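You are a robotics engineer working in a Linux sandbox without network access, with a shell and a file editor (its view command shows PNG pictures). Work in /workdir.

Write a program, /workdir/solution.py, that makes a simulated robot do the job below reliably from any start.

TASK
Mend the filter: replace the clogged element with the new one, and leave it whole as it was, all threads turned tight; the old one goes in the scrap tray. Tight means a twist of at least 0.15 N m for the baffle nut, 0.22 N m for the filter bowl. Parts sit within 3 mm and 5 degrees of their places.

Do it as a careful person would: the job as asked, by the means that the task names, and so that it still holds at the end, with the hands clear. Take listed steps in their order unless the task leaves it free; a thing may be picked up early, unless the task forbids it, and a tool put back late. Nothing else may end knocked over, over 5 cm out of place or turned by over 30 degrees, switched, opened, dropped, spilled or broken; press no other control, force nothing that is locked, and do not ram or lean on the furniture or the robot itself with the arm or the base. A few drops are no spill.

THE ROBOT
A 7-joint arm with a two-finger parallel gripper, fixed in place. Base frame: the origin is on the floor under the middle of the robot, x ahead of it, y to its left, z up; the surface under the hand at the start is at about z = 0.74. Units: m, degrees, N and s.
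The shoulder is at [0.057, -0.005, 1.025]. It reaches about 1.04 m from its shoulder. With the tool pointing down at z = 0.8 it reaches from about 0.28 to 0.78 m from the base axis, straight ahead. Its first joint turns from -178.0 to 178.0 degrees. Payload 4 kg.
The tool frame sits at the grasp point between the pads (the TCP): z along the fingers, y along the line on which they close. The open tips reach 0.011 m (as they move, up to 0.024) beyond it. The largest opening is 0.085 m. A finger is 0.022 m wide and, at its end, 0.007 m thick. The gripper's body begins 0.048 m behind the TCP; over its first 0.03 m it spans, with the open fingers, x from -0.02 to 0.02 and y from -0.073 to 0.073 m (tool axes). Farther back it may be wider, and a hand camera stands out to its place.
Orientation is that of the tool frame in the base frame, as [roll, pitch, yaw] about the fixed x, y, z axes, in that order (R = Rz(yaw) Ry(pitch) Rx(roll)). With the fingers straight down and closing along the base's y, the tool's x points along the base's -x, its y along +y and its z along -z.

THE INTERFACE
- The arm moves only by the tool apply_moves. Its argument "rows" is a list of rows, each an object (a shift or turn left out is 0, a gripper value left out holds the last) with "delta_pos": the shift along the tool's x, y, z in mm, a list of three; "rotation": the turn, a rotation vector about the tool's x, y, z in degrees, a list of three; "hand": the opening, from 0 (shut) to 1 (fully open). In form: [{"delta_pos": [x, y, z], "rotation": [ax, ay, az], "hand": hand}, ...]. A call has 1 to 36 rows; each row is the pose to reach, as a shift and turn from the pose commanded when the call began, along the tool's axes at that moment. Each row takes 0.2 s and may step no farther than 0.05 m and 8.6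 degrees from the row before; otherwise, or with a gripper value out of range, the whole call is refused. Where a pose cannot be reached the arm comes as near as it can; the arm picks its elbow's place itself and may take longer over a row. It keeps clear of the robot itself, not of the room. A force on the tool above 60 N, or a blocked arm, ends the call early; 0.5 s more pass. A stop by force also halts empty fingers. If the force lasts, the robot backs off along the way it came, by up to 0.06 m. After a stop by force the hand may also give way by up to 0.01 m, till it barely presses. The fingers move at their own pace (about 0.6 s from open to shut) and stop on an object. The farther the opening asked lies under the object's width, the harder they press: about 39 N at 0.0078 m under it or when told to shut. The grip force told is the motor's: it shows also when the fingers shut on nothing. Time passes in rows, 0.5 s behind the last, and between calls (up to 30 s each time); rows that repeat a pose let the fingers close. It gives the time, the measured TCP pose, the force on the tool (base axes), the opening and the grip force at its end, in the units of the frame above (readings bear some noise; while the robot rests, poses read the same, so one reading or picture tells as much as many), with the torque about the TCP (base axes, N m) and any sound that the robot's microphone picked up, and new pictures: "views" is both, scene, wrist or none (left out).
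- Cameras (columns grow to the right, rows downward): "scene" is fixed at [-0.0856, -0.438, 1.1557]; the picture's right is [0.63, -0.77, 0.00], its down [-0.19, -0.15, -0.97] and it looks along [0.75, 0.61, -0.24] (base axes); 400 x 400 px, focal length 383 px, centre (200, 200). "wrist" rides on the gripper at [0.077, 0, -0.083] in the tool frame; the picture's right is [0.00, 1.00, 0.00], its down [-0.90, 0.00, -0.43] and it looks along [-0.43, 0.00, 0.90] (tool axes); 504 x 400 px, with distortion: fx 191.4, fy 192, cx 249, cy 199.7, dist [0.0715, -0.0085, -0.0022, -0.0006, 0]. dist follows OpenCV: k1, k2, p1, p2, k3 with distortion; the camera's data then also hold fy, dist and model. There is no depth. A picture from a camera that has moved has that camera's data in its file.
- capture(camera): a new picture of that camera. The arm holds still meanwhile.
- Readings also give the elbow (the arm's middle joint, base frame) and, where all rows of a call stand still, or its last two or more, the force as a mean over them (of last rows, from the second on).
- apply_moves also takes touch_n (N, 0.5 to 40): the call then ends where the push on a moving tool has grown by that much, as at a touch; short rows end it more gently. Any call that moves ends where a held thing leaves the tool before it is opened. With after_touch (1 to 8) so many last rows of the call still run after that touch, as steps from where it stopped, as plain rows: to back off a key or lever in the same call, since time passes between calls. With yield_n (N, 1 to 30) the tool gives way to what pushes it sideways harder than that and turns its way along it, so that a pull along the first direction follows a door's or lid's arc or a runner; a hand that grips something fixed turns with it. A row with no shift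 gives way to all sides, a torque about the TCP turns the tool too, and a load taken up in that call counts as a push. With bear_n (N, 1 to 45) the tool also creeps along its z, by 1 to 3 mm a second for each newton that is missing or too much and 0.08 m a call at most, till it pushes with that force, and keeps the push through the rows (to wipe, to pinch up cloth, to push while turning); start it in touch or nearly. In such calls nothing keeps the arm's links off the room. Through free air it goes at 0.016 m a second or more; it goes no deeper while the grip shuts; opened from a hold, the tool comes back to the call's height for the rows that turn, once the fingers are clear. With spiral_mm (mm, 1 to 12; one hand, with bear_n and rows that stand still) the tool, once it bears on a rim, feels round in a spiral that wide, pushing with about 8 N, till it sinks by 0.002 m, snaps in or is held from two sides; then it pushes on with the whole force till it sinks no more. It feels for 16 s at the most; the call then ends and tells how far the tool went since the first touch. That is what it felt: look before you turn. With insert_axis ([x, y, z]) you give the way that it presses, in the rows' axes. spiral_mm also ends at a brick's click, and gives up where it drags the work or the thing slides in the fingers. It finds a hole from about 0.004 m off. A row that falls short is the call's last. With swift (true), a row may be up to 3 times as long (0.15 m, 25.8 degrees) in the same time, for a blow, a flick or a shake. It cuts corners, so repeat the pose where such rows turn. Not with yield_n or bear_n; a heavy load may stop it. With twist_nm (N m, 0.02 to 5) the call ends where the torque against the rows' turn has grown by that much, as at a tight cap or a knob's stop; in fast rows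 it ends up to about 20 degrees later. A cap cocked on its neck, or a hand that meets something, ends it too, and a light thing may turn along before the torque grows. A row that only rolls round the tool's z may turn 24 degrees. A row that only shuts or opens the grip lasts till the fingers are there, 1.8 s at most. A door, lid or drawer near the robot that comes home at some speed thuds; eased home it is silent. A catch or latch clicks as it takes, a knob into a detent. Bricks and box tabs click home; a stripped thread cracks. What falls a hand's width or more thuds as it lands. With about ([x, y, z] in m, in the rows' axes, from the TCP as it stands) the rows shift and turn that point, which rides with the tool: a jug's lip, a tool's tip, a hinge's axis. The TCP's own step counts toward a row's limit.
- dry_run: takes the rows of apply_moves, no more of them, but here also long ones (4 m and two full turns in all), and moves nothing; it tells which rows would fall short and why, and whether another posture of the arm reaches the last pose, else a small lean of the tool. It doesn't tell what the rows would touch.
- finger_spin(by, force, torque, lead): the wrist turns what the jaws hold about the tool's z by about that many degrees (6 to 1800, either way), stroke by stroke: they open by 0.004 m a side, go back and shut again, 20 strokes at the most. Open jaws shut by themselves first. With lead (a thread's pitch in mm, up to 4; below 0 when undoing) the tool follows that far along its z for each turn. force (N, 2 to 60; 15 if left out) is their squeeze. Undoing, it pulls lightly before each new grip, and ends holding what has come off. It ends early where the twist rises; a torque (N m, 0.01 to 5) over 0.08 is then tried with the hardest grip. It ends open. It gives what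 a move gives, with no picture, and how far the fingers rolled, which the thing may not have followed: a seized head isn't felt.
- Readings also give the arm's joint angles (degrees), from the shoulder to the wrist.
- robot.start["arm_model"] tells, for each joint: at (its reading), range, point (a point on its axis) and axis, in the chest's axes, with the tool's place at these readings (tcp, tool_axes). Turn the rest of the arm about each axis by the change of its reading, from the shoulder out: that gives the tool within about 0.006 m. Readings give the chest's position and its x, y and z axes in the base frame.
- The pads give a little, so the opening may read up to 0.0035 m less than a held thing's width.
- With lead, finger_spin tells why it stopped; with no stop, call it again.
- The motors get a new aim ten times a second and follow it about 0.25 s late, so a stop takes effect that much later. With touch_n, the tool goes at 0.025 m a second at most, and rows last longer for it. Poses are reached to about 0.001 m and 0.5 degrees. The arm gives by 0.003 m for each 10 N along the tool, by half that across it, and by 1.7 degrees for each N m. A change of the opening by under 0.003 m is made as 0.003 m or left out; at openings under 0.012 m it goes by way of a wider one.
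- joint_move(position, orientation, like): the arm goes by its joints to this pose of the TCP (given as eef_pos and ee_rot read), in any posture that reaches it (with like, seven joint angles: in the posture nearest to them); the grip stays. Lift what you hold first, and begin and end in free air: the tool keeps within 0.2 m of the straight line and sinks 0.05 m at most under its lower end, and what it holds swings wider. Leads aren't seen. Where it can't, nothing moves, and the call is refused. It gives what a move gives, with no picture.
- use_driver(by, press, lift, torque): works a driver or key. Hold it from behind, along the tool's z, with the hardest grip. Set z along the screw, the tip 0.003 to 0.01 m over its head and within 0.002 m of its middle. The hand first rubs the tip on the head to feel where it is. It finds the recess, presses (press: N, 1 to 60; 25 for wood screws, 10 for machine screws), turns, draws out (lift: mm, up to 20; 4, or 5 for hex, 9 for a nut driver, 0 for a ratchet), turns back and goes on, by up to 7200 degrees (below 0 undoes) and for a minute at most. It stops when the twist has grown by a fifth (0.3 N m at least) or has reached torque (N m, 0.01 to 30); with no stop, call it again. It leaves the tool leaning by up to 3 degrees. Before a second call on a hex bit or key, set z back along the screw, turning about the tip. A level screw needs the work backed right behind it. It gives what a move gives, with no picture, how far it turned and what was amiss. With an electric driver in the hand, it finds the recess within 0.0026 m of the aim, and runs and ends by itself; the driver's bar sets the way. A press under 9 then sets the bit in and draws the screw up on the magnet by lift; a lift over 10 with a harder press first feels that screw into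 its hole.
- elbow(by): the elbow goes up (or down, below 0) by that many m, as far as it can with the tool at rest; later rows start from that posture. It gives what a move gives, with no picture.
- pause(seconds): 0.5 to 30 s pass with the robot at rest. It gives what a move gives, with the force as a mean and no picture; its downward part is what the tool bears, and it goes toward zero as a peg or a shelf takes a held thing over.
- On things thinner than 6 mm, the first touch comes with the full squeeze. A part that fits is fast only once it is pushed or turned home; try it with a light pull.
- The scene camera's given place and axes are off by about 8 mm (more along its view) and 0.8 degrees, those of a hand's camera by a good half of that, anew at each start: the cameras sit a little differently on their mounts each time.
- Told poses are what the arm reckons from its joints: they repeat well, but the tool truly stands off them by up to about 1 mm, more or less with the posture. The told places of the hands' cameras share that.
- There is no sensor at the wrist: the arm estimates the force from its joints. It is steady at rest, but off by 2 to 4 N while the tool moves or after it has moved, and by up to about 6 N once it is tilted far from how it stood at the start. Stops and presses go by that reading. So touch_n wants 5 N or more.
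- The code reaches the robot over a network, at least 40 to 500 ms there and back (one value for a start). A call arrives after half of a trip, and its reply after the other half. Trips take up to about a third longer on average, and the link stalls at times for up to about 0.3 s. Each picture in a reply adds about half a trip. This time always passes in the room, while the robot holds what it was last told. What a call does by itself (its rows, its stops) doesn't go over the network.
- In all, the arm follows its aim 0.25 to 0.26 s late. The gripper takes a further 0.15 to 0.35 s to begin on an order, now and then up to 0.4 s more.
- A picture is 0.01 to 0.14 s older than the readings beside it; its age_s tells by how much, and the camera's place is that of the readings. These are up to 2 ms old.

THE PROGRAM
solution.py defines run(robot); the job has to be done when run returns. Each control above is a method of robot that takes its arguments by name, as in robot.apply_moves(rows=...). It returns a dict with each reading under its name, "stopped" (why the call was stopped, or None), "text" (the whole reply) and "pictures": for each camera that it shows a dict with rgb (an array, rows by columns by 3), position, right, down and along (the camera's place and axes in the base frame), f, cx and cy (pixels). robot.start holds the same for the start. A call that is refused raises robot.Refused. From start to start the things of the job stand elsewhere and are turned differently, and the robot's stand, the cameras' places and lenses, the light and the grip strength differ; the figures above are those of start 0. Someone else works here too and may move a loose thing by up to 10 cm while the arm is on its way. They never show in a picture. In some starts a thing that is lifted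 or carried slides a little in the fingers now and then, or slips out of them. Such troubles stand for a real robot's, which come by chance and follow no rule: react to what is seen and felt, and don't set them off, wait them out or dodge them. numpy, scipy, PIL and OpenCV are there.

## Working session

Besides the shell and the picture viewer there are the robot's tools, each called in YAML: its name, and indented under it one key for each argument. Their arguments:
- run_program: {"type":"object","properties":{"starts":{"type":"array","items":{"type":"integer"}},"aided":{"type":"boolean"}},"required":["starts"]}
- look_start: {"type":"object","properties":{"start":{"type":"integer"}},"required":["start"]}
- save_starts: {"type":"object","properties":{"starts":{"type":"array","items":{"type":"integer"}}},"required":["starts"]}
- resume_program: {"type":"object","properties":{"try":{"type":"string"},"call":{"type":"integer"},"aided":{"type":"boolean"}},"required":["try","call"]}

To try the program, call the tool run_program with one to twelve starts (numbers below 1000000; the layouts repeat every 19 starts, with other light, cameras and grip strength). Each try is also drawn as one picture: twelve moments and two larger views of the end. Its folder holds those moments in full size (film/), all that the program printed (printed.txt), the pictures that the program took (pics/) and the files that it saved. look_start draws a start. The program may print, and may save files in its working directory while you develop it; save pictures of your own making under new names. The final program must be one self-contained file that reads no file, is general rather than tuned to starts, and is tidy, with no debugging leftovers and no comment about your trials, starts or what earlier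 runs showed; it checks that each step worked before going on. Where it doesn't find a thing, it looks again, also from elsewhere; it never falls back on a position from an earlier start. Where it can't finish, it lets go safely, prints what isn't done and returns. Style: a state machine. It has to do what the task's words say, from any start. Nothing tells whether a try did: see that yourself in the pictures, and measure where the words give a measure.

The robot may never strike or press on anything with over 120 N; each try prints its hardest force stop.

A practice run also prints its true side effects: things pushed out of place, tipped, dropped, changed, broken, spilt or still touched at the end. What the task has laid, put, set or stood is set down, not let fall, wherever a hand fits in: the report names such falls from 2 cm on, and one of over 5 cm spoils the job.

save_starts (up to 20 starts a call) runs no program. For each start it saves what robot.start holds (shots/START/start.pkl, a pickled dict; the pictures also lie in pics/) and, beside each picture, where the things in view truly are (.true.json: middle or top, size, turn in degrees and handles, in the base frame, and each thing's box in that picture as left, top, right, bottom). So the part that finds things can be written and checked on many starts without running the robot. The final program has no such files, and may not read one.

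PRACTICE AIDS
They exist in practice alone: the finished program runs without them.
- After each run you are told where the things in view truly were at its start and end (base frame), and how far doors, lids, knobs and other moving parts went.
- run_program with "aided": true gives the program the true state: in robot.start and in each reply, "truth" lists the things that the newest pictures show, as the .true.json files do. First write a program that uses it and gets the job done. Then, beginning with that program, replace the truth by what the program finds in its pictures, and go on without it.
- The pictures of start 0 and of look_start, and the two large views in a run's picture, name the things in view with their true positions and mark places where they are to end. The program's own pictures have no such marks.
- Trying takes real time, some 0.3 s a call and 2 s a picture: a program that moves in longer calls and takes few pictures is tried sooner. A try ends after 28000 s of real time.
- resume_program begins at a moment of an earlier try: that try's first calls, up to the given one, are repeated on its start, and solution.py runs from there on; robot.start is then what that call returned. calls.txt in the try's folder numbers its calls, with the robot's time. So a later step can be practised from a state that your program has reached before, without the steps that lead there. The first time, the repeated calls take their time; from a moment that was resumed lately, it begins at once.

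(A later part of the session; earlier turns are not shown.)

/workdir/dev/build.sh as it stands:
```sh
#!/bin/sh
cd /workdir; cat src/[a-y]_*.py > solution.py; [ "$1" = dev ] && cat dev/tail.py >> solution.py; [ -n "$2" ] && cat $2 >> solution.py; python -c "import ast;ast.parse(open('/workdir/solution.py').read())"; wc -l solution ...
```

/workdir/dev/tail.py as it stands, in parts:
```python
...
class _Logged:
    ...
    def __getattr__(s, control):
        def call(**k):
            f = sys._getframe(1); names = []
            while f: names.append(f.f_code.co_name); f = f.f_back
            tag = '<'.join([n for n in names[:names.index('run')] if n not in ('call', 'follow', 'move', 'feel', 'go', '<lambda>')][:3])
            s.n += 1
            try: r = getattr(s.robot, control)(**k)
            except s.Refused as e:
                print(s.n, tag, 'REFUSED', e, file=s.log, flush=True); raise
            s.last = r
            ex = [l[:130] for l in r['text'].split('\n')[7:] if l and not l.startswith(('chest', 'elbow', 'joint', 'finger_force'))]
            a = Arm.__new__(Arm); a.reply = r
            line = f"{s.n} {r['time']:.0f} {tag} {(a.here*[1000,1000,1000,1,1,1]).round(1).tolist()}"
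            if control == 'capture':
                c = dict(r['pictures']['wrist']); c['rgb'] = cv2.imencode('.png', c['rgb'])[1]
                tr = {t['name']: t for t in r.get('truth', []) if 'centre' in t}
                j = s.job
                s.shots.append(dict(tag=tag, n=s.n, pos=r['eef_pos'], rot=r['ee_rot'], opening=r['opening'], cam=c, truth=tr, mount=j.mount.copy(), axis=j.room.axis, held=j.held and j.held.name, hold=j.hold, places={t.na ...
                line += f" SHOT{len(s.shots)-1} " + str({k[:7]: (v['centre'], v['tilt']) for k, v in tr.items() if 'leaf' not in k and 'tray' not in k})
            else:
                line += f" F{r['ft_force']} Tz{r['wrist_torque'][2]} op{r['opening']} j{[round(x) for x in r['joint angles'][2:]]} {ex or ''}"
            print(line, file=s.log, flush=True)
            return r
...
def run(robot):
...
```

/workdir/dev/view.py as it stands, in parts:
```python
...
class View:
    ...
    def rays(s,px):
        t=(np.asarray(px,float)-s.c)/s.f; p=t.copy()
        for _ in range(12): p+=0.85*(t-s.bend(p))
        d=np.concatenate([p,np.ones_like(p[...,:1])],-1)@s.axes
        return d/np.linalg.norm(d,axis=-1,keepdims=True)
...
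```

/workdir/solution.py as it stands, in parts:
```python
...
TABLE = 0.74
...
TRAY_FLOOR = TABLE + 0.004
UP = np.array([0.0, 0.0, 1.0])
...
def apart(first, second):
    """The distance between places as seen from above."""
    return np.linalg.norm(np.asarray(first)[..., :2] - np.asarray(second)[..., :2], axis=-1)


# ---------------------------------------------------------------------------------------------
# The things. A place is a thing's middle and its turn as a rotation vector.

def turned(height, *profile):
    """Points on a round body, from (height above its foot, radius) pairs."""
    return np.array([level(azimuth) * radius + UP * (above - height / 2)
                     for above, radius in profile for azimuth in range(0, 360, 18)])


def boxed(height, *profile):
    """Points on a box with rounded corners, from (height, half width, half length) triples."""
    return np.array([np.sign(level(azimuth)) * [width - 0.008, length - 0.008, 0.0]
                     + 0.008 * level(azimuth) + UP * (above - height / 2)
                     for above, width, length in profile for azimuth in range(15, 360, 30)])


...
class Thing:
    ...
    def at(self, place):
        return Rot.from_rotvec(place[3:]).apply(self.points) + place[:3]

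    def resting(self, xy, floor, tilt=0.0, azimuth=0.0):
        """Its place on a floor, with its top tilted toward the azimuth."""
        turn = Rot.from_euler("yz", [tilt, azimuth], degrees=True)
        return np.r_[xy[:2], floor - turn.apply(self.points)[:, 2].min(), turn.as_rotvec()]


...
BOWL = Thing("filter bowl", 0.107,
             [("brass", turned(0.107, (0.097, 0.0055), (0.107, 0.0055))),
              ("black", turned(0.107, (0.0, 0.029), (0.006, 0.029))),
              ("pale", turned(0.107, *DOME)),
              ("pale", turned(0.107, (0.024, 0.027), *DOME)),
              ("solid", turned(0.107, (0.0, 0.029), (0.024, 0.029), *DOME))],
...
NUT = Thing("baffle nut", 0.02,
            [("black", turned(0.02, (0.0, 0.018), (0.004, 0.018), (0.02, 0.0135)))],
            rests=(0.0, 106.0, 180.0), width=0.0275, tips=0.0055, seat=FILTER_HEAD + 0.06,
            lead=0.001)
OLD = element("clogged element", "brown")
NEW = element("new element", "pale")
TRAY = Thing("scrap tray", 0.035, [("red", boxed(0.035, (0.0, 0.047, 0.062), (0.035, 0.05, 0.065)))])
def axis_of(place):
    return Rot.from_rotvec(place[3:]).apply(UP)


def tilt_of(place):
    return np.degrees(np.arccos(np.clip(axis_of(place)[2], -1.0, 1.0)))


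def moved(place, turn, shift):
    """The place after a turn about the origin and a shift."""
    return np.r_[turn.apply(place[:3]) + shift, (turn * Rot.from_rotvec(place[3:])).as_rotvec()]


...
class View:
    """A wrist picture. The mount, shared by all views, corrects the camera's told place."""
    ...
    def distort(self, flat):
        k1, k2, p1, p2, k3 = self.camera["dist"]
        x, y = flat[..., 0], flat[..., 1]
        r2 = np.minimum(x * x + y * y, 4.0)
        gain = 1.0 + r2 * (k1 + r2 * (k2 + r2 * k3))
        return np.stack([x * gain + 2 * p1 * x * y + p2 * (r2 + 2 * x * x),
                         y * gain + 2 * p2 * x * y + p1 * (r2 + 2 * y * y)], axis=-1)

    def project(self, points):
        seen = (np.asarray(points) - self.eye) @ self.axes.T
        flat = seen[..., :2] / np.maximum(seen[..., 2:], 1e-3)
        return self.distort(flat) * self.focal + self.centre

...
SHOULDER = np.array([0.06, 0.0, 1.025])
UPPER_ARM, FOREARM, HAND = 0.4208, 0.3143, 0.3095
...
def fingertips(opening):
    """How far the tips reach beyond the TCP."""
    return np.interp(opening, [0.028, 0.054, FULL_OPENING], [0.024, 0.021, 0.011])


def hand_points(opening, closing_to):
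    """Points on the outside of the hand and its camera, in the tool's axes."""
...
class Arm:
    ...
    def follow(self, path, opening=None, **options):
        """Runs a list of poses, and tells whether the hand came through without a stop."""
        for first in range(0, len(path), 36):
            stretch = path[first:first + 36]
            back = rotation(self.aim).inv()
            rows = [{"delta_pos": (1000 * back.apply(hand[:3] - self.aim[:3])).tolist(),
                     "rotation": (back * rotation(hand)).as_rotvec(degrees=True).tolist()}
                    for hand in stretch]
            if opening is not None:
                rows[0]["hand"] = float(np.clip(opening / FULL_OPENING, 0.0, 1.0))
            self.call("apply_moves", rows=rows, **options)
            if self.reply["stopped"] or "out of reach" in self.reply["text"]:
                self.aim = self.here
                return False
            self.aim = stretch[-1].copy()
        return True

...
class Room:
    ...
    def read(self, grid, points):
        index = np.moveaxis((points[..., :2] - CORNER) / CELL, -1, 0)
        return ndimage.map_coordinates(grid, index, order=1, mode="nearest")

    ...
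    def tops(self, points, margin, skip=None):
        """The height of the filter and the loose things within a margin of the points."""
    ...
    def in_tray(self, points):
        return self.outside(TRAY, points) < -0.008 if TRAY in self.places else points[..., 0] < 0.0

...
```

```bash
cd /workdir && wc -l src/*.py dev/tail.py && cat > dev/mock.py <<'E'
"""Crude kinematic stand-in for the robot, to exercise the program's branches offline."""
import sys,time,pickle,io,contextlib
exec(open('/workdir/solution.py').read())
LAY=[((.618,-.148),(.545,.258),(.583,.096,-171),(.805,-.097,-100)),((.618,-.098),(.7,-.088),(.619,.077,120),(.935,.103,-101)),((.518,-.048),(.544,.245),(.624,.152,98),(.82,.021,-93)),
((.668,-.148),(.851,.001),(.656,.054,-129),(.995,.077,-92)),((.718,-.098),(.759,.17),(.806,.024,-142),(1.04,.039,-87)),((.568,-.198),(.595,.14),(.549,-.025,37),(.789,0,-94)),((.668,-.198),(.701,.108),(.751,-.076,-168),(.977,-.028,-84)),((.668,-.098),(.748,.246),(.771,.04,-130),(1.019,.011,-86))]
COL=dict(brass=(190,160,85),black=(48,50,56),pale=(200,200,205),brown=(85,65,50),red=(150,50,50),solid=(130,150,148))
class Mock:
    class Refused(Exception): pass
    def __init__(s,seed,slip):
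        s.rng=np.random.default_rng(seed); F,E,T,s.leaf=LAY[seed%len(LAY)]; s.F=np.array(F); s.slip=slip
        s.P={t:np.r_[F,t.seat,0,0,0] for t in (BOWL,NUT,OLD)}; s.P[NEW]=NEW.resting(E,TABLE); s.P[TRAY]=TRAY.resting(T,TABLE,0,T[2])
        s.on={BOWL:0.0,NUT:0.0}; s.p=np.array([.45,.1,1.12]); s.R=Rot.from_euler('xyz',[180,0,180],degrees=True); s.op=.085; s.held=None; s.t=0; s.hits=[]; s.pics=0; s.drops=0
        s.mount=np.r_[s.rng.normal(size=3)*.003,s.rng.normal(size=3)*.004]; s.start=s.reply()
    def reply(s,stopped=None,text=''):
        return dict(stopped=stopped,text='\n'*7+text+(stopped or ''),time=s.t,eef_pos=s.p.round(4).tolist(),ee_rot=s.R.as_euler('xyz',degrees=True).round(2).tolist(),ft_force=[0,0,0],wrist_torque=[0,0,0],opening=s.op,finger_force=0,**{'joint angles':[0]*7})
    def joint_move(s,position,orientation,like=None): s.p=np.array(position,float); s.R=Rot.from_euler('xyz',orientation,degrees=True); return s.reply()
    def elbow(s,by): return s.reply()
    def pause(s,seconds): return s.reply()
    def floor(s,t,p):
        if apart(p,s.F)<0.004: return t.seat-t.height/2+(0.006 if t.lead else 0)
        r=Room(); r.places={TRAY:s.P[TRAY]}; return TRAY_FLOOR if r.in_tray(p) else TABLE
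    def grip(s,w):
        if s.held and w>s.op+0.003:
            t=s.held; s.held=None; p=s.P[t]
            if t not in s.on:
                a=axis_of(p); tl=tilt_of(p); rest=min([*t.rests,180] if t.two_ended else t.rests,key=lambda r:abs(r-tl)); low=t.at(p)[:,2].min()-s.floor(t,p)
                if low>0.01: s.hits.append(f'let fall {t.name} {low:.3f}')
                s.P[t]=t.resting(p,s.floor(t,p),rest,np.degrees(np.arctan2(a[1],a[0])))
                if t.lead and apart(p,s.F)<0.004: s.on[t]=0.006
        if not s.held:
            if w<s.op:
                for t in (BOWL,NUT,NEW,OLD):
                    q=s.R.inv().apply(s.P[t][:3]+np.linspace(-.5,.5,30)[:,None]*t.height*axis_of(s.P[t])-s.p)
                    if w<t.width<s.op+0.002 and ((abs(q[:,0])<.011)&(abs(q[:,1])<(s.op-t.width)/2+.002)&(q[:,2]<.022)&(q[:,2]>-.015)).any():
                        s.held=t; s.rel=moved(s.P[t],s.R.inv(),-s.R.inv().apply(s.p)); s.rel[1]=0; s.op=t.width; return
            s.op=w
    def apply_moves(s,rows,touch_n=None,twist_nm=None,**k):
        assert 1<=len(rows)<=36
        p0,R0=s.p.copy(),s.R; lp,lR=np.zeros(3),Rot.identity(); s.t+=0.7
        for r in rows:
            d=np.array(r['delta_pos'])/1000; Q=Rot.from_rotvec(r['rotation'],degrees=True); v=(lR.inv()*Q).as_rotvec(degrees=True)
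            if np.linalg.norm(d-lp)>0.05 or np.linalg.norm(v)>(24 if np.linalg.norm(v[:2])<0.01 and np.linalg.norm(d-lp)<0.001 else 8.6): raise s.Refused(f'step {d-lp} {v}')
            lp,lR=d,Q
        for r in rows:
            s.t+=0.2
            if 'hand' in r: s.grip(r['hand']*.085)
            p=p0+R0.apply(np.array(r['delta_pos'])/1000); R=R0*Rot.from_rotvec(r['rotation'],degrees=True); t=s.held
            if np.linalg.norm(p-HAND*R.apply(UP)-SHOULDER)>0.733: return s.reply(None,'out of reach')
            if t in s.on:
                s.on[t]+=(R*s.R.inv()).as_rotvec(degrees=True)[2]/360*t.lead
                if s.on[t]<0:
                    s.on[t]=0
                    if twist_nm: return s.reply('the torque grew')
                if s.on[t]>0.006: del s.on[t]; s.R=R; s.p=p; s.P[t]=moved(s.rel,R,p); continue
                s.P[t][2]=t.seat+s.on[t]; s.R=R; s.p=np.r_[p[:2],s.P[t][2]+s.rel[2]]; s.cmd=p; continue
            if t:
                q=moved(s.rel,R,p); gap=t.at(q)[:,2].min()-s.floor(t,q)
                if gap<-0.0005 and p[2]<s.p[2]:
                    p[2]-=gap; s.p,s.R=p,R; s.P[t]=moved(s.rel,R,p)
                    if t.lead and apart(q,s.F)<0.004: s.on[t]=0.00599
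                    if not touch_n: s.hits.append('unguarded contact')
                    return s.reply('the force changed')
                s.P[t]=q
                if apart(p,s.p)>0.005 and s.rng.random()<s.slip:
                    s.held=None; s.op=0.0; s.drops+=1
                    while True:
                        xy=q[:2]+s.rng.normal(size=2)*0.06
                        r=Room(); r.places={k:v for k,v in s.P.items() if k is not t}; r.axis=s.F
                        n=t.resting(xy,TABLE,s.rng.choice(t.rests),s.rng.uniform(0,360))
                        if r.tops(t.at(n),0.002).max()<=TABLE and s.F[0]-.12<xy[0]<s.leaf[0]-.15 and xy[1]<0.28: break
                    s.P[t]=n; s.p,s.R=p,R; print('   (mock drop',t.name,n[:2].round(3),round(tilt_of(n)),')'); return s.reply('the held thing left the tool')
            s.p,s.R=p,R
            r=Room(); r.axis=s.F; r.places={k:v for k,v in s.P.items() if k is not t and apart(v,p)>0.035}
            pts=R.apply(hand_points(s.op,s.op))+p
            if t and apart(s.P[t],s.F)>0.006: pts=np.vstack([pts,t.at(s.P[t])+UP*0.002])
            dep=(r.tops(pts,-0.002)-pts[:,2]).max()
            if dep>0.001: s.hits.append(f'hit {dep:.3f} at {p.round(3)}')
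        return s.reply()
    def capture(s,camera):
        s.pics+=1; r=s.reply(); A=s.R.apply([[0,1,0],[-.9025,0,-.4308],[-.4308,0,.9025]])
        cam=dict(position=s.p+s.R.apply([.077,0,-.083]),right=A[0],down=A[1],along=A[2],f=191.4,fy=192.,cx=249.,cy=199.7,dist=np.array([.0715,-.0085,-.0022,-.0006,0]),rgb=np.full((400,504,3),(115,150,143),np.uint8))
        r['pictures']={'wrist':cam}; v=View(r,s.mount); S=3
        if not hasattr(Mock,'rays'):
            px=np.stack(np.meshgrid(np.arange(504.),np.arange(400.)),-1).reshape(-1,2); b=(px-v.centre)/v.focal; f=b.copy()
            for _ in range(12): f+=.85*(b-v.distort(f))
            Mock.rays=np.c_[f,np.ones(len(f))]
        d=Mock.rays@v.axes; g=v.eye+d*((TABLE-v.eye[2])/np.minimum(d[:,2:],-1e-3)); c,sn=np.cos(np.radians(s.leaf[2])),np.sin(np.radians(s.leaf[2]))
        im=np.where(((g[:,0]>s.F[0]-.16)&(g[:,0]<1.15)&(g[:,1]<.36)&(g[:,1]>-.75))[:,None],(115,150,143),(115,118,145)); u=g[:,:2]-s.leaf[:2]
        im[(abs(u@[c,sn])<.21)&(u@[-sn,c]>-.095)&(u[:,0]<.6)]=(215,215,220)
        im=cv2.resize(im.reshape(400,504,3).astype(np.uint8),None,fx=S,fy=S,interpolation=cv2.INTER_NEAREST)
        def poly(P,col):
            if ((P-v.eye)@v.axes[2]).min()>0.02: cv2.fillConvexPoly(im,cv2.convexHull(((v.project(P)*S+1)*8).astype(np.int32)),col,cv2.LINE_8,3)
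        poly(boxed(0,(.746,.04,.05))+[*s.F,0],(140,142,150)); poly(boxed(0,(.746,.035,.035),(.792,.035,.035))+[*s.F,0],(70,105,150)); poly(TRAY.at(s.P[TRAY]),COL['red'])
        items=[]
        for t in (OLD,NEW,NUT,BOWL):
            for col,pts in (t.outlines if t is not BOWL else [t.outlines[0],('black',turned(.107,(0,.029),(.022,.029))),t.outlines[3]]):
                P=Rot.from_rotvec(s.P[t][3:]).apply(pts)+s.P[t][:3]
                if t is BOWL or apart(s.P[t],s.P[BOWL])>0.01 or s.P[BOWL][2]>0.89: items.append((-np.linalg.norm(P.mean(0)-v.eye),P,COL[col]))
        for _,P,col in sorted(items,key=lambda x:x[0]): poly(P,col)
        for sd in (-1,1): poly(s.R.apply([[x,sd*(s.op/2+y),z] for x in(-.011,.011) for y,z in((0,fingertips(s.op)),(.007,fingertips(s.op)),(0,-.04),(.03,-.04))])+s.p,(40,42,45))
        cam['rgb']=cv2.resize(im,(504,400),interpolation=cv2.INTER_AREA); return r
if __name__=='__main__':
    import os; os.makedirs('/tmp/m',exist_ok=True); os.chdir('/tmp/m')
    for seed in map(int,sys.argv[2:]):
        m=Mock(seed,float(sys.argv[1])); t0=time.time(); run(m); r=Room(); r.places=m.P
        ok=m.on=={BOWL:0,NUT:0} and apart(m.P[NEW],m.F)<.003 and r.in_tray(m.P[OLD])
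        print(f'== {seed} ok={ok} t={m.t:.0f} pics={m.pics} drops={m.drops} cpu={time.time()-t0:.0f}',len(m.hits),m.hits[:3])
E
cd dev && python mock.py 0 0 1 2 3 4 2>&1 | tail -40
```

```text
   37 src/a_head.py
   80 src/b_things.py
  155 src/c_vision.py
  152 src/d_arm.py
   89 src/e_room.py
  531 src/f_job.py
   43 dev/tail.py
 1087 total
[175] tighten the nut: the fingers did not get a proper grip on the baffle nut
[194] tighten the nut: the fingers did not get a proper grip on the baffle nut
[213] tighten the nut: the fingers did not get a proper grip on the baffle nut
[283] The filter is mended.
== 0 ok=True t=512 pics=35 drops=0 cpu=10 13 ['hit 0.003 at [ 0.583 -0.038  0.761]', 'hit 0.014 at [ 0.58 -0.03  0.75]', 'hit 0.014 at [ 0.58 -0.03  0.75]']
[174] tighten the nut: the fingers did not get a proper grip on the baffle nut
[193] tighten the nut: the fingers did not get a proper grip on the baffle nut
[212] tighten the nut: the fingers did not get a proper grip on the baffle nut
[281] The filter is mended.
== 1 ok=True t=513 pics=35 drops=0 cpu=9 12 ['hit 0.014 at [ 0.58 -0.21  0.75]', 'hit 0.014 at [ 0.58 -0.21  0.75]', 'hit 0.017 at [ 0.58  -0.21   0.747]']
[174] tighten the nut: the fingers did not get a proper grip on the baffle nut
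[193] tighten the nut: the fingers did not get a proper grip on the baffle nut
[212] tighten the nut: the fingers did not get a proper grip on the baffle nut
[281] The filter is mended.
== 2 ok=True t=511 pics=35 drops=0 cpu=8 11 ['hit 0.014 at [0.52 0.07 0.75]', 'hit 0.014 at [0.52 0.07 0.75]', 'hit 0.017 at [0.52  0.07  0.747]']
[188] tighten the nut: the fingers did not get a proper grip on the baffle nut
[207] tighten the nut: the fingers did not get a proper grip on the baffle nut
[226] tighten the nut: the fingers did not get a proper grip on the baffle nut
[295] The filter is mended.
== 3 ok=True t=538 pics=37 drops=0 cpu=10 11 ['hit 0.014 at [ 0.6  -0.05  0.75]', 'hit 0.014 at [ 0.6  -0.05  0.75]', 'hit 0.017 at [ 0.6   -0.05   0.747]']
[174] tighten the nut: the fingers did not get a proper grip on the baffle nut
[193] tighten the nut: the fingers did not get a proper grip on the baffle nut
[212] tighten the nut: the fingers did not get a proper grip on the baffle nut
[281] The filter is mended.
== 4 ok=True t=511 pics=35 drops=0 cpu=10 11 ['hit 0.014 at [0.68 0.01 0.75]', 'hit 0.014 at [0.68 0.01 0.75]', 'hit 0.017 at [0.68  0.01  0.747]']
```

```bash
cd /workdir/dev && python mock.py 0 0 >/dev/null; sed -n '58,72p;104,126p;158,176p' /tmp/m/log.txt | cut -c1-150
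```

```text
58 96 travel<grip_on_filter<take_off [618.0, -148.0, 957.3, 75.1, -0.0, -0.0] F[0, 0, 0] Tz0 op0.085 j[0, 0, 0, 0, 0] 
59 100 travel<grip_on_filter<take_off [618.0, -148.0, 900.0, -139.8, 0.0, 0.0] F[0, 0, 0] Tz0 op0.085 j[0, 0, 0, 0, 0] 
60 100 fingers<grip_on_filter<take_off [618.0, -148.0, 900.0, -139.8, 0.0, 0.0] F[0, 0, 0] Tz0 op0.0515 j[0, 0, 0, 0, 0] 
61 103 grip_on_filter<take_off<remove [618.0, -148.0, 871.5, -139.8, 0.0, 0.0] F[0, 0, 0] Tz0 op0.0515 j[0, 0, 0, 0, 0] 
62 103 fingers<close_on<grip_on_filter [618.0, -148.0, 871.5, -139.8, 0.0, 0.0] F[0, 0, 0] Tz0 op0.0275 j[0, 0, 0, 0, 0] 
63 107 take_off<remove [618.0, -148.0, 872.2, 110.1, 0.0, -0.0] F[0, 0, 0] Tz0 op0.0275 j[0, 0, 0, 0, 0] 
64 108 fingers<regrip<take_off [618.0, -148.0, 872.2, 110.1, 0.0, -0.0] F[0, 0, 0] Tz0 op0.0415 j[0, 0, 0, 0, 0] 
65 112 regrip<take_off<remove [618.0, -148.0, 867.2, -139.8, 0.0, 0.0] F[0, 0, 0] Tz0 op0.0415 j[0, 0, 0, 0, 0] 
66 113 fingers<close_on<regrip [618.0, -148.0, 867.2, -139.8, 0.0, 0.0] F[0, 0, 0] Tz0 op0.0275 j[0, 0, 0, 0, 0] 
67 117 take_off<remove [618.0, -148.0, 867.9, 110.1, 0.0, -0.0] F[0, 0, 0] Tz0 op0.0275 j[0, 0, 0, 0, 0] 
68 118 fingers<regrip<take_off [618.0, -148.0, 867.9, 110.1, 0.0, -0.0] F[0, 0, 0] Tz0 op0.0415 j[0, 0, 0, 0, 0] 
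69 121 regrip<take_off<remove [618.0, -148.0, 862.9, -139.8, 0.0, 0.0] F[0, 0, 0] Tz0 op0.0415 j[0, 0, 0, 0, 0] 
70 122 fingers<close_on<regrip [618.0, -148.0, 862.9, -139.8, 0.0, 0.0] F[0, 0, 0] Tz0 op0.0275 j[0, 0, 0, 0, 0] 
71 126 take_off<remove [618.0, -148.0, 863.6, 110.1, 0.0, -0.0] F[0, 0, 0] Tz0 op0.0275 j[0, 0, 0, 0, 0] 
72 127 fingers<regrip<take_off [618.0, -148.0, 863.6, 110.1, 0.0, -0.0] F[0, 0, 0] Tz0 op0.0415 j[0, 0, 0, 0, 0] 
104 197 travel<height_on_filter<first_sight [618.0, -148.0, 887.0, 75.1, -0.0, -0.0] F[0, 0, 0] Tz0 op0.085 j[0, 0, 0, 0, 0] 
105 197 look<height_on_filter<first_sight [618.0, -148.0, 887.0, 75.1, -0.0, -0.0] SHOT14 {}
106 199 travel<grip_on_filter<take_off [618.0, -148.0, 879.9, 75.1, 0.0, 0.0] F[0, 0, 0] Tz0 op0.085 j[0, 0, 0, 0, 0] 
107 200 fingers<grip_on_filter<take_off [618.0, -148.0, 879.9, 75.1, 0.0, 0.0] F[0, 0, 0] Tz0 op0.053000000000000005 j[0, 0, 0, 0, 0] 
108 202 grip_on_filter<take_off<scrap [618.0, -148.0, 841.9, 75.1, 0.0, 0.0] F[0, 0, 0] Tz0 op0.053000000000000005 j[0, 0, 0, 0, 0] 
109 203 fingers<close_on<grip_on_filter [618.0, -148.0, 841.9, 75.1, 0.0, 0.0] F[0, 0, 0] Tz0 op0.029 j[0, 0, 0, 0, 0] 
110 205 take_off<scrap [618.0, -148.0, 861.9, 75.1, 0.0, 0.0] F[0, 0, 0] Tz0 op0.029 j[0, 0, 0, 0, 0] 
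111 206 travel<look_at<locate [618.0, -148.0, 918.9, 75.1, 0.0, 0.0] F[0, 0, 0] Tz0 op0.029 j[0, 0, 0, 0, 0] 
112 211 travel<look_at<locate [583.1, 95.8, 865.0, 70.4, -0.0, -0.0] F[0, 0, 0] Tz0 op0.029 j[0, 0, 0, 0, 0] 
113 211 look<look_at<locate [583.1, 95.8, 865.0, 70.4, -0.0, -0.0] SHOT15 {}
114 212 travel<scrap [583.1, 95.9, 838.9, 55.4, -0.0, -0.0] F[0, 0, 0] Tz0 op0.029 j[0, 0, 0, 0, 0] 
115 212 look<scrap [583.1, 95.9, 838.9, 55.4, -0.0, -0.0] SHOT16 {}
116 214 travel<land<scrap [583.1, 95.9, 813.9, 55.4, -0.0, -0.0] F[0, 0, 0] Tz0 op0.029 j[0, 0, 0, 0, 0] 
117 216 land<scrap [583.1, 95.9, 793.9, 55.4, -0.0, -0.0] F[0, 0, 0] Tz0 op0.029 j[0, 0, 0, 0, 0] ['the force changed']
118 217 fingers<release<land [583.1, 95.9, 793.9, 55.4, -0.0, -0.0] F[0, 0, 0] Tz0 op0.051000000000000004 j[0, 0, 0, 0, 0] 
119 218 release<land<scrap [583.1, 95.9, 841.9, 55.4, -0.0, -0.0] F[0, 0, 0] Tz0 op0.051000000000000004 j[0, 0, 0, 0, 0] 
120 219 fingers<release<land [583.1, 95.9, 841.9, 55.4, -0.0, -0.0] F[0, 0, 0] Tz0 op0.085 j[0, 0, 0, 0, 0] 
121 220 travel<look_at<locate [583.1, 95.9, 884.0, 55.4, 0.0, 0.0] F[0, 0, 0] Tz0 op0.085 j[0, 0, 0, 0, 0] 
122 220 look<look_at<locate [583.1, 95.9, 884.0, 55.4, 0.0, 0.0] SHOT17 {}
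123 222 travel<look_at<locate [583.0, 95.8, 915.0, 55.4, 0.0, 0.0] F[0, 0, 0] Tz0 op0.085 j[0, 0, 0, 0, 0] 
124 222 look<look_at<locate [583.0, 95.8, 915.0, 55.4, 0.0, 0.0] SHOT18 {}
125 225 travel<look_at<locate [544.9, 257.8, 880.0, 88.0, -0.0, -0.0] F[0, 0, 0] Tz0 op0.085 j[0, 0, 0, 0, 0] 
126 225 look<look_at<locate [544.9, 257.8, 880.0, 88.0, -0.0, -0.0] SHOT19 {}
158 277 fingers<regrip<tighten [618.0, -148.0, 876.8, -139.8, 0.0, 0.0] F[0, 0, 0] Tz0 op0.0415 j[0, 0, 0, 0, 0] 
159 280 regrip<tighten<install [618.0, -148.0, 878.3, 110.1, 0.0, -0.0] F[0, 0, 0] Tz0 op0.0415 j[0, 0, 0, 0, 0] 
160 281 fingers<close_on<regrip [618.0, -148.0, 878.3, 110.1, 0.0, -0.0] F[0, 0, 0] Tz0 op0.0275 j[0, 0, 0, 0, 0] 
161 282 tighten<install [618.0, -148.0, 878.3, 110.1, 0.0, -0.0] F[0, 0, 0] Tz0 op0.0275 j[0, 0, 0, 0, 0] 
162 287 tighten<install [618.0, -148.0, 877.6, -139.8, 0.0, 0.0] F[0, 0, 0] Tz0 op0.0275 j[0, 0, 0, 0, 0] 
163 288 fingers<regrip<tighten [618.0, -148.0, 877.6, -139.8, 0.0, 0.0] F[0, 0, 0] Tz0 op0.0415 j[0, 0, 0, 0, 0] 
164 292 regrip<tighten<install [618.0, -148.0, 880.6, 110.1, 0.0, -0.0] F[0, 0, 0] Tz0 op0.0415 j[0, 0, 0, 0, 0] 
165 293 fingers<close_on<regrip [618.0, -148.0, 880.6, 110.1, 0.0, -0.0] F[0, 0, 0] Tz0 op0.0275 j[0, 0, 0, 0, 0] 
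166 294 tighten<install [618.0, -148.0, 880.6, 110.1, 0.0, -0.0] F[0, 0, 0] Tz0 op0.0275 j[0, 0, 0, 0, 0] 
167 299 tighten<install [618.0, -148.0, 879.9, -139.8, 0.0, 0.0] F[0, 0, 0] Tz0 op0.0275 j[0, 0, 0, 0, 0] 
168 300 fingers<regrip<tighten [618.0, -148.0, 879.9, -139.8, 0.0, 0.0] F[0, 0, 0] Tz0 op0.0415 j[0, 0, 0, 0, 0] 
169 304 regrip<tighten<install [618.0, -148.0, 884.4, 110.1, 0.0, -0.0] F[0, 0, 0] Tz0 op0.0415 j[0, 0, 0, 0, 0] 
170 305 fingers<close_on<regrip [618.0, -148.0, 884.4, 110.1, 0.0, -0.0] F[0, 0, 0] Tz0 op0.0275 j[0, 0, 0, 0, 0] 
171 306 tighten<install [618.0, -148.0, 884.4, 110.1, 0.0, -0.0] F[0, 0, 0] Tz0 op0.0275 j[0, 0, 0, 0, 0] 
172 311 tighten<install [618.0, -148.0, 883.7, -139.8, 0.0, 0.0] F[0, 0, 0] Tz0 op0.0275 j[0, 0, 0, 0, 0] 
173 312 fingers<regrip<tighten [618.0, -148.0, 883.7, -139.8, 0.0, 0.0] F[0, 0, 0] Tz0 op0.0415 j[0, 0, 0, 0, 0] 
174 315 regrip<tighten<install [618.0, -148.0, 889.7, 110.1, 0.0, -0.0] F[0, 0, 0] Tz0 op0.0415 j[0, 0, 0, 0, 0] 
175 316 fingers<close_on<regrip [618.0, -148.0, 889.7, 110.1, 0.0, -0.0] F[0, 0, 0] Tz0 op0.0 j[0, 0, 0, 0, 0] 
>>> tighten the nut: the fingers did not get a proper grip on the baffle nut
```

```bash
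cd /workdir/dev && python - <<'E'
s=open('mock.py').read()
s=s.replace("p0,R0=s.p.copy(),s.R;","p0,R0=(s.p if s.cmd is None else s.cmd).copy(),s.R; s.cmd=None;").replace("s.on={BOWL:0.0,NUT:0.0};","s.cmd=None; s.on={BOWL:0.0,NUT:0.0};")
s=s.replace("            s.t+=0.2\n","            s.t+=0.2; s.cmd=None\n")
open('mock.py','w').write(s)
E
python mock.py 0 0 1 2 3 4 5 6 7 2>&1 | grep -v mended; python mock.py 0.05 10 11 12 13 14 15 2>&1 | cut -c1-220
```

```text
== 0 ok=True t=466 pics=31 drops=0 cpu=8 0 []
== 1 ok=True t=467 pics=31 drops=0 cpu=8 0 []
== 2 ok=True t=465 pics=31 drops=0 cpu=8 0 []
== 3 ok=True t=493 pics=33 drops=0 cpu=9 0 []
== 4 ok=True t=465 pics=31 drops=0 cpu=8 0 []
== 5 ok=True t=469 pics=31 drops=0 cpu=7 0 []
== 6 ok=True t=468 pics=31 drops=0 cpu=9 0 []
== 7 ok=True t=485 pics=33 drops=0 cpu=9 0 []
[251] The filter is mended.
== 10 ok=True t=465 pics=31 drops=0 cpu=8 0 []
[133]    (mock drop new element [0.838 0.094] 90 )
[133] fit the new element: the new element slipped out of the fingers
[149]    (mock drop new element [0.739 0.137] 0 )
[149] fit the new element: the new element slipped out of the fingers
[166]    (mock drop new element [0.776 0.073] 0 )
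[166] fit the new element: the new element slipped out of the fingers
[183]    (mock drop new element [ 0.729 -0.073] 0 )
[183] fit the new element: the new element slipped out of the fingers
[199]    (mock drop new element [ 0.82  -0.217] 0 )
[199] fit the new element: the new element slipped out of the fingers
[218]    (mock drop new element [ 0.583 -0.23 ] 90 )
[218] fit the new element: the new element slipped out of the fingers
[269]    (mock drop baffle nut [ 0.641 -0.026] 180 )
[269] tighten the nut: the baffle nut slipped out of the fingers
[518] Not done: tighten the nut, tighten the bowl
== 11 ok=False t=994 pics=85 drops=7 cpu=34 0 []
[48]    (mock drop filter bowl [ 0.71  -0.285] 92 )
[48] take the bowl off: the filter bowl slipped out of the fingers
[144]    (mock drop clogged element [0.858 0.087] 0 )
[144] scrap the old element: the clogged element slipped out of the fingers
[268]    (mock drop filter bowl [ 0.623 -0.017] 92 )
[268] tighten the bowl: the filter bowl slipped out of the fingers
[300]    (mock drop filter bowl [0.664 0.155] 0 )
[300] tighten the bowl: the filter bowl slipped out of the fingers
[320]    (mock drop filter bowl [0.636 0.039] 92 )
[320] tighten the bowl: the filter bowl slipped out of the fingers
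[514] Not done: tighten the bowl
== 12 ok=False t=951 pics=80 drops=5 cpu=55 59 ['hit 0.005 at [ 0.649 -0.01   0.803]', 'hit 0.027 at [ 0.647 -0.029  0.811]', 'hit 0.005 at [ 0.643 -0.049  0.829]']
[48]    (mock drop filter bowl [ 0.457 -0.135] 0 )
[48] take the bowl off: the filter bowl slipped out of the fingers
[96]    (mock drop baffle nut [ 0.542 -0.312] 0 )
[96] take the nut off: the baffle nut slipped out of the fingers
[136]    (mock drop new element [0.621 0.013] 0 )
[136] fit the new element: the new element slipped out of the fingers
[152]    (mock drop new element [ 0.47  -0.227] 0 )
[152] fit the new element: the new element slipped out of the fingers
[289] The filter is mended.
== 13 ok=True t=552 pics=39 drops=4 cpu=16 0 []
[95]    (mock drop baffle nut [ 0.658 -0.402] 0 )
[95] take the nut off: the baffle nut slipped out of the fingers
[136]    (mock drop new element [ 0.569 -0.12 ] 0 )
[136] fit the new element: the new element slipped out of the fingers
[154]    (mock drop new element [ 0.655 -0.113] 0 )
[154] fit the new element: the new element slipped out of the fingers
[165] fit the new element: the new element has moved
[173] fit the new element: the new element has moved
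[181] fit the new element: the new element has moved
[189] fit the new element: the new element has moved
[197] fit the new element: the new element has moved
[205] fit the new element: the new element has moved
[213] fit the new element: the new element has moved
[221] fit the new element: the new element has moved
[229] fit the new element: the new element has moved
[237] fit the new element: the new element has moved
[245] fit the new element: the new element has moved
[253] fit the new element: the new element has moved
[257] Not done: fit the new element, tighten the nut, tighten the bowl
== 14 ok=False t=409 pics=51 drops=3 cpu=21 0 []
[48]    (mock drop filter bowl [ 0.761 -0.164] 0 )
[48] take the bowl off: the filter bowl slipped out of the fingers
[113]    (mock drop clogged element [0.651 0.066] 0 )
[113] scrap the old element: the clogged element slipped out of the fingers
[131]    (mock drop clogged element [0.623 0.048] 90 )
[131] scrap the old element: the clogged element slipped out of the fingers
[176]    (mock drop new element [0.693 0.196] 90 )
[176] fit the new element: the new element slipped out of the fingers
[228]    (mock drop baffle nut [ 0.61  -0.318] 0 )
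[228] tighten the nut: the baffle nut slipped out of the fingers
[247]    (mock drop baffle nut [ 0.671 -0.21 ] 106 )
[247] tighten the nut: the baffle nut slipped out of the fingers
[280]    (mock drop baffle nut [ 0.622 -0.263] 106 )
[280] tighten the nut: the baffle nut slipped out of the fingers
[455] Not done: tighten the nut, tighten the bowl
== 15 ok=False t=856 pics=78 drops=7 cpu=32 3 ['hit 0.019 at [ 0.658 -0.285  0.811]', 'hit 0.019 at [ 0.658 -0.285  0.811]', 'hit 0.019 at [ 0.658 -0.285  0.811]']
```

```bash
cd /workdir/dev && f(){ sed -n "/^$1 /,/^$2 /p" /tmp/m/log.txt | sed 's/F\[0, 0, 0\] Tz0//; s/j\[0, 0, 0, 0, 0\]//' | grep -v "^[0-9]* [0-9]* \(fingers\|look<\)" | cut -c1-120; }; python mock.py 0.05 11 >/dev/null; f 270 325; python mock.py 0.05 12 >/dev/null; f 321 360;  python mock.py 0.05 14 >/dev/null; f 155 173; python mock.py 0.05 15 >/dev/null; f 281 320
```

```text
271 486 let_go [605.7, -58.0, 910.6, 86.9, 0.0, 0.0]  op0.022  
273 489 travel<look_at<locate [605.7, -58.0, 850.0, 83.9, 0.0, 0.0]  op0.085  
275 495 travel<look_at<locate [640.4, -25.7, 870.0, -137.5, 0.0, 0.0]  op0.085  
278 504 travel<pick<install [630.4, -41.5, 838.1, 2.9, 12.1, -7.7]  op0.085  
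279 508 travel<pick<install [626.5, -47.7, 825.7, 57.4, 16.9, -10.8]  op0.085  
282 510 pick<install [633.0, -37.3, 792.8, 57.4, 16.9, -10.8]  op0.0515  
283 512 pick<install [637.6, -30.1, 769.3, 57.4, 16.9, -10.8]  op0.0515  
285 514 travel<land<set_aside [637.6, -30.1, 816.3, 57.4, 16.9, -10.8]  op0.0275  
286 518 travel<land<set_aside [577.9, -17.5, 792.4, 99.7, -34.5, -5.9]  op0.0275  
287 521 land<set_aside<install [577.9, -17.5, 772.3, 99.7, -34.5, -5.9]  op0.0275  ['the force changed']
289 523 release<land<set_aside [574.2, 4.3, 803.8, 99.7, -34.5, -5.9]  op0.04950000000000001  
291 527 travel<look_at<locate [580.0, -30.0, 856.7, 86.7, -0.0, -0.0]  op0.085  
293 534 travel<look_at<locate [580.2, -29.9, 875.7, -138.3, -0.0, -0.0]  op0.085  
296 543 travel<pick<install [586.3, -64.4, 848.7, 4.8, 23.6, 4.2]  op0.085  
297 548 travel<pick<install [590.4, -87.4, 814.4, 100.2, 39.4, 7.1]  op0.085  
300 551 pick<install [586.3, -65.1, 787.6, 100.2, 39.4, 7.1]  op0.0515  
301 553 pick<install [583.5, -49.3, 768.4, 100.2, 39.4, 7.1]  op0.0515  
303 555 travel<land<set_aside [583.5, -49.3, 795.3, 100.2, 39.4, 7.1]  op0.0275  
304 556 travel<land<set_aside [603.3, -49.5, 788.4, 99.7, 39.4, 6.7]  op0.0275  
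305 558 land<set_aside<install [603.3, -49.5, 768.4, 99.7, 39.4, 6.7]  op0.0275  ['the force changed']
307 561 release<land<set_aside [607.5, -73.9, 797.9, 99.7, 39.4, 6.7]  op0.04950000000000001  
309 563 travel<look_at<locate [607.5, -73.9, 822.2, 99.7, 39.4, 6.7]  op0.085  
310 566 travel<look_at<locate [600.0, -30.0, 855.7, 86.8, 0.0, 0.0]  op0.085  
312 573 travel<look_at<locate [600.2, -30.0, 875.8, -138.2, 0.0, 0.0]  op0.085  
315 581 travel<pick<install [605.4, -64.6, 864.9, 4.0, 23.7, 3.7]  op0.085  
316 587 travel<pick<install [608.9, -87.7, 814.4, 98.8, 39.5, 6.1]  op0.085  
319 590 pick<install [605.6, -65.4, 787.6, 98.8, 39.5, 6.1]  op0.0515  
320 592 pick<install [603.1, -49.5, 768.5, 98.8, 39.5, 6.1]  op0.0515  
322 594 travel<land<set_aside [603.1, -49.5, 795.4, 98.8, 39.5, 6.1]  op0.0275  
323 595 travel<land<set_aside [603.4, -49.5, 788.5, 99.7, 39.4, 6.7]  op0.0275  
324 597 land<set_aside<install [603.4, -49.5, 768.5, 99.7, 39.4, 6.7]  op0.0275  ['the force changed']
322 564 let_go [672.5, 115.8, 912.0, 93.5, -0.0, 0.0]  op0.022  
324 566 travel<look_at<locate [672.5, 115.8, 937.0, 100.7, -0.0, 0.0]  op0.085  
326 573 travel<look_at<locate [672.5, 115.8, 980.0, -124.3, 0.0, 0.0]  op0.085  
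328 577 travel<look_at<locate [636.2, 39.3, 931.6, -11.1, -0.0, 0.0]  op0.085  
331 585 travel<pick<install [652.1, -22.8, 814.7, 104.4, 48.4, 12.4]  op0.085  
334 587 pick<install [645.3, 3.3, 792.2, 104.4, 48.4, 12.4]  op0.078  
335 589 pick<install [640.5, 21.9, 776.1, 104.4, 48.4, 12.4]  op0.078  
337 591 travel<land<set_aside [640.5, 21.9, 801.7, 104.4, 48.4, 12.4]  op0.054  
338 594 travel<land<set_aside [656.2, 12.3, 796.1, 77.9, 48.9, -10.5]  op0.054  
339 596 land<set_aside<install [656.2, 12.3, 776.1, 77.9, 48.9, -10.5]  op0.054  ['the force changed']
341 599 release<land<set_aside [643.0, -49.2, 828.8, 77.9, 48.9, -10.5]  op0.076  
343 601 travel<look_at<locate [643.0, -49.2, 866.6, 77.9, 48.9, -10.5]  op0.085  
344 605 travel<look_at<locate [660.0, 30.0, 911.5, 92.9, -0.0, 0.0]  op0.085  
346 612 travel<look_at<locate [660.0, 29.7, 931.5, -132.2, 0.0, 0.0]  op0.085  
349 621 travel<pick<install [650.9, -12.0, 872.4, 7.8, 32.6, -7.1]  op0.085  
350 625 travel<pick<install [646.3, -32.8, 814.7, 77.7, 48.9, -10.6]  op0.085  
353 628 pick<install [652.1, -6.5, 792.2, 77.7, 48.9, -10.6]  op0.078  
354 630 pick<install [656.2, 12.2, 776.1, 77.7, 48.9, -10.6]  op0.078  
356 632 travel<land<set_aside [656.2, 12.2, 788.3, 77.7, 48.9, -10.6]  op0.054  
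357 633 travel<land<set_aside [656.2, 12.2, 796.1, 77.9, 48.9, -10.5]  op0.054  
358 635 land<set_aside<install [656.2, 12.2, 776.1, 77.9, 48.9, -10.5]  op0.054  ['the force changed']
360 638 release<land<set_aside [643.0, -49.2, 828.8, 77.9, 48.9, -10.5]  op0.076  
156 285 let_go [597.6, -142.0, 945.9, 61.8, 0.0, 0.0]  op0.022  
158 288 travel<look_at<locate [597.6, -142.0, 880.0, 90.2, -0.0, 0.0]  op0.085  
160 295 travel<look_at<locate [654.6, -113.2, 900.0, -145.8, 0.0, 0.0]  op0.085  
163 304 travel<pick<install [654.5, -113.3, 827.9, 124.2, -0.0, 0.0]  op0.085  
164 305 travel<pick<install [654.5, -113.3, 827.9, 124.2, -0.0, 0.0]  op0.085  
>>> fit the new element: the new element has moved
167 307 let_go [654.5, -113.3, 917.9, 124.2, -0.0, 0.0]  op0.085  
169 310 travel<look_at<locate [654.6, -113.2, 880.0, 79.2, -0.0, -0.0]  op0.085  
172 314 travel<pick<install [654.7, -112.1, 827.9, 124.3, -0.0, 0.0]  op0.085  
282 501 let_go [655.2, -194.3, 925.5, 105.0, 0.0, -0.0]  op0.022  
284 503 travel<look_at<locate [655.2, -194.3, 850.0, 101.9, 0.0, -0.0]  op0.085  
286 510 travel<look_at<locate [621.9, -262.7, 875.8, -145.1, -0.0, -0.0]  op0.085  
289 519 travel<pick<install [643.3, -267.7, 827.0, -15.7, 4.1, 14.4]  op0.085  
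292 521 pick<install [642.1, -268.6, 793.2, -15.7, 4.1, 14.4]  op0.0515  
293 523 pick<install [635.9, -266.8, 769.1, -15.7, 4.1, 14.4]  op0.0515  
295 525 travel<land<set_aside [635.9, -266.8, 781.1, -15.7, 4.1, 14.4]  op0.0275  
296 527 travel<land<set_aside [654.1, -232.4, 789.1, -10.0, 2.6, 14.8]  op0.0275  
297 529 land<set_aside<install [654.1, -232.4, 769.1, -10.0, 2.6, 14.8]  op0.0275  ['the force changed']
299 531 release<land<set_aside [661.2, -233.2, 806.3, -10.0, 2.6, 14.8]  op0.04950000000000001  
301 533 travel<look_at<locate [660.2, -232.8, 814.9, -10.0, 2.6, 14.8]  op0.085  
302 540 travel<look_at<locate [640.0, -230.0, 855.8, 98.4, 0.0, -0.0]  op0.085  
304 547 travel<look_at<locate [639.8, -229.8, 875.7, -141.6, -0.0, -0.0]  op0.085  
307 556 travel<pick<install [659.2, -231.3, 827.0, -9.5, 2.5, 14.8]  op0.085  
310 558 pick<install [660.4, -233.3, 793.1, -9.5, 2.5, 14.8]  op0.0515  
311 560 pick<install [654.0, -232.3, 769.0, -9.5, 2.5, 14.8]  op0.0515  
313 562 travel<land<set_aside [654.0, -232.3, 803.0, -9.5, 2.5, 14.8]  op0.0275  
314 565 travel<land<set_aside [651.5, -238.4, 789.0, -36.0, 8.8, 12.1]  op0.0275  
315 567 land<set_aside<install [651.5, -238.4, 769.0, -36.0, 8.8, 12.1]  op0.0275  ['the force changed']
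317 569 release<land<set_aside [657.8, -243.5, 806.2, -36.0, 8.8, 12.1]  op0.04950000000000001  
319 578 travel<look_at<locate [640.0, -230.0, 855.7, 98.4, 0.0, -0.0]  op0.085  
```

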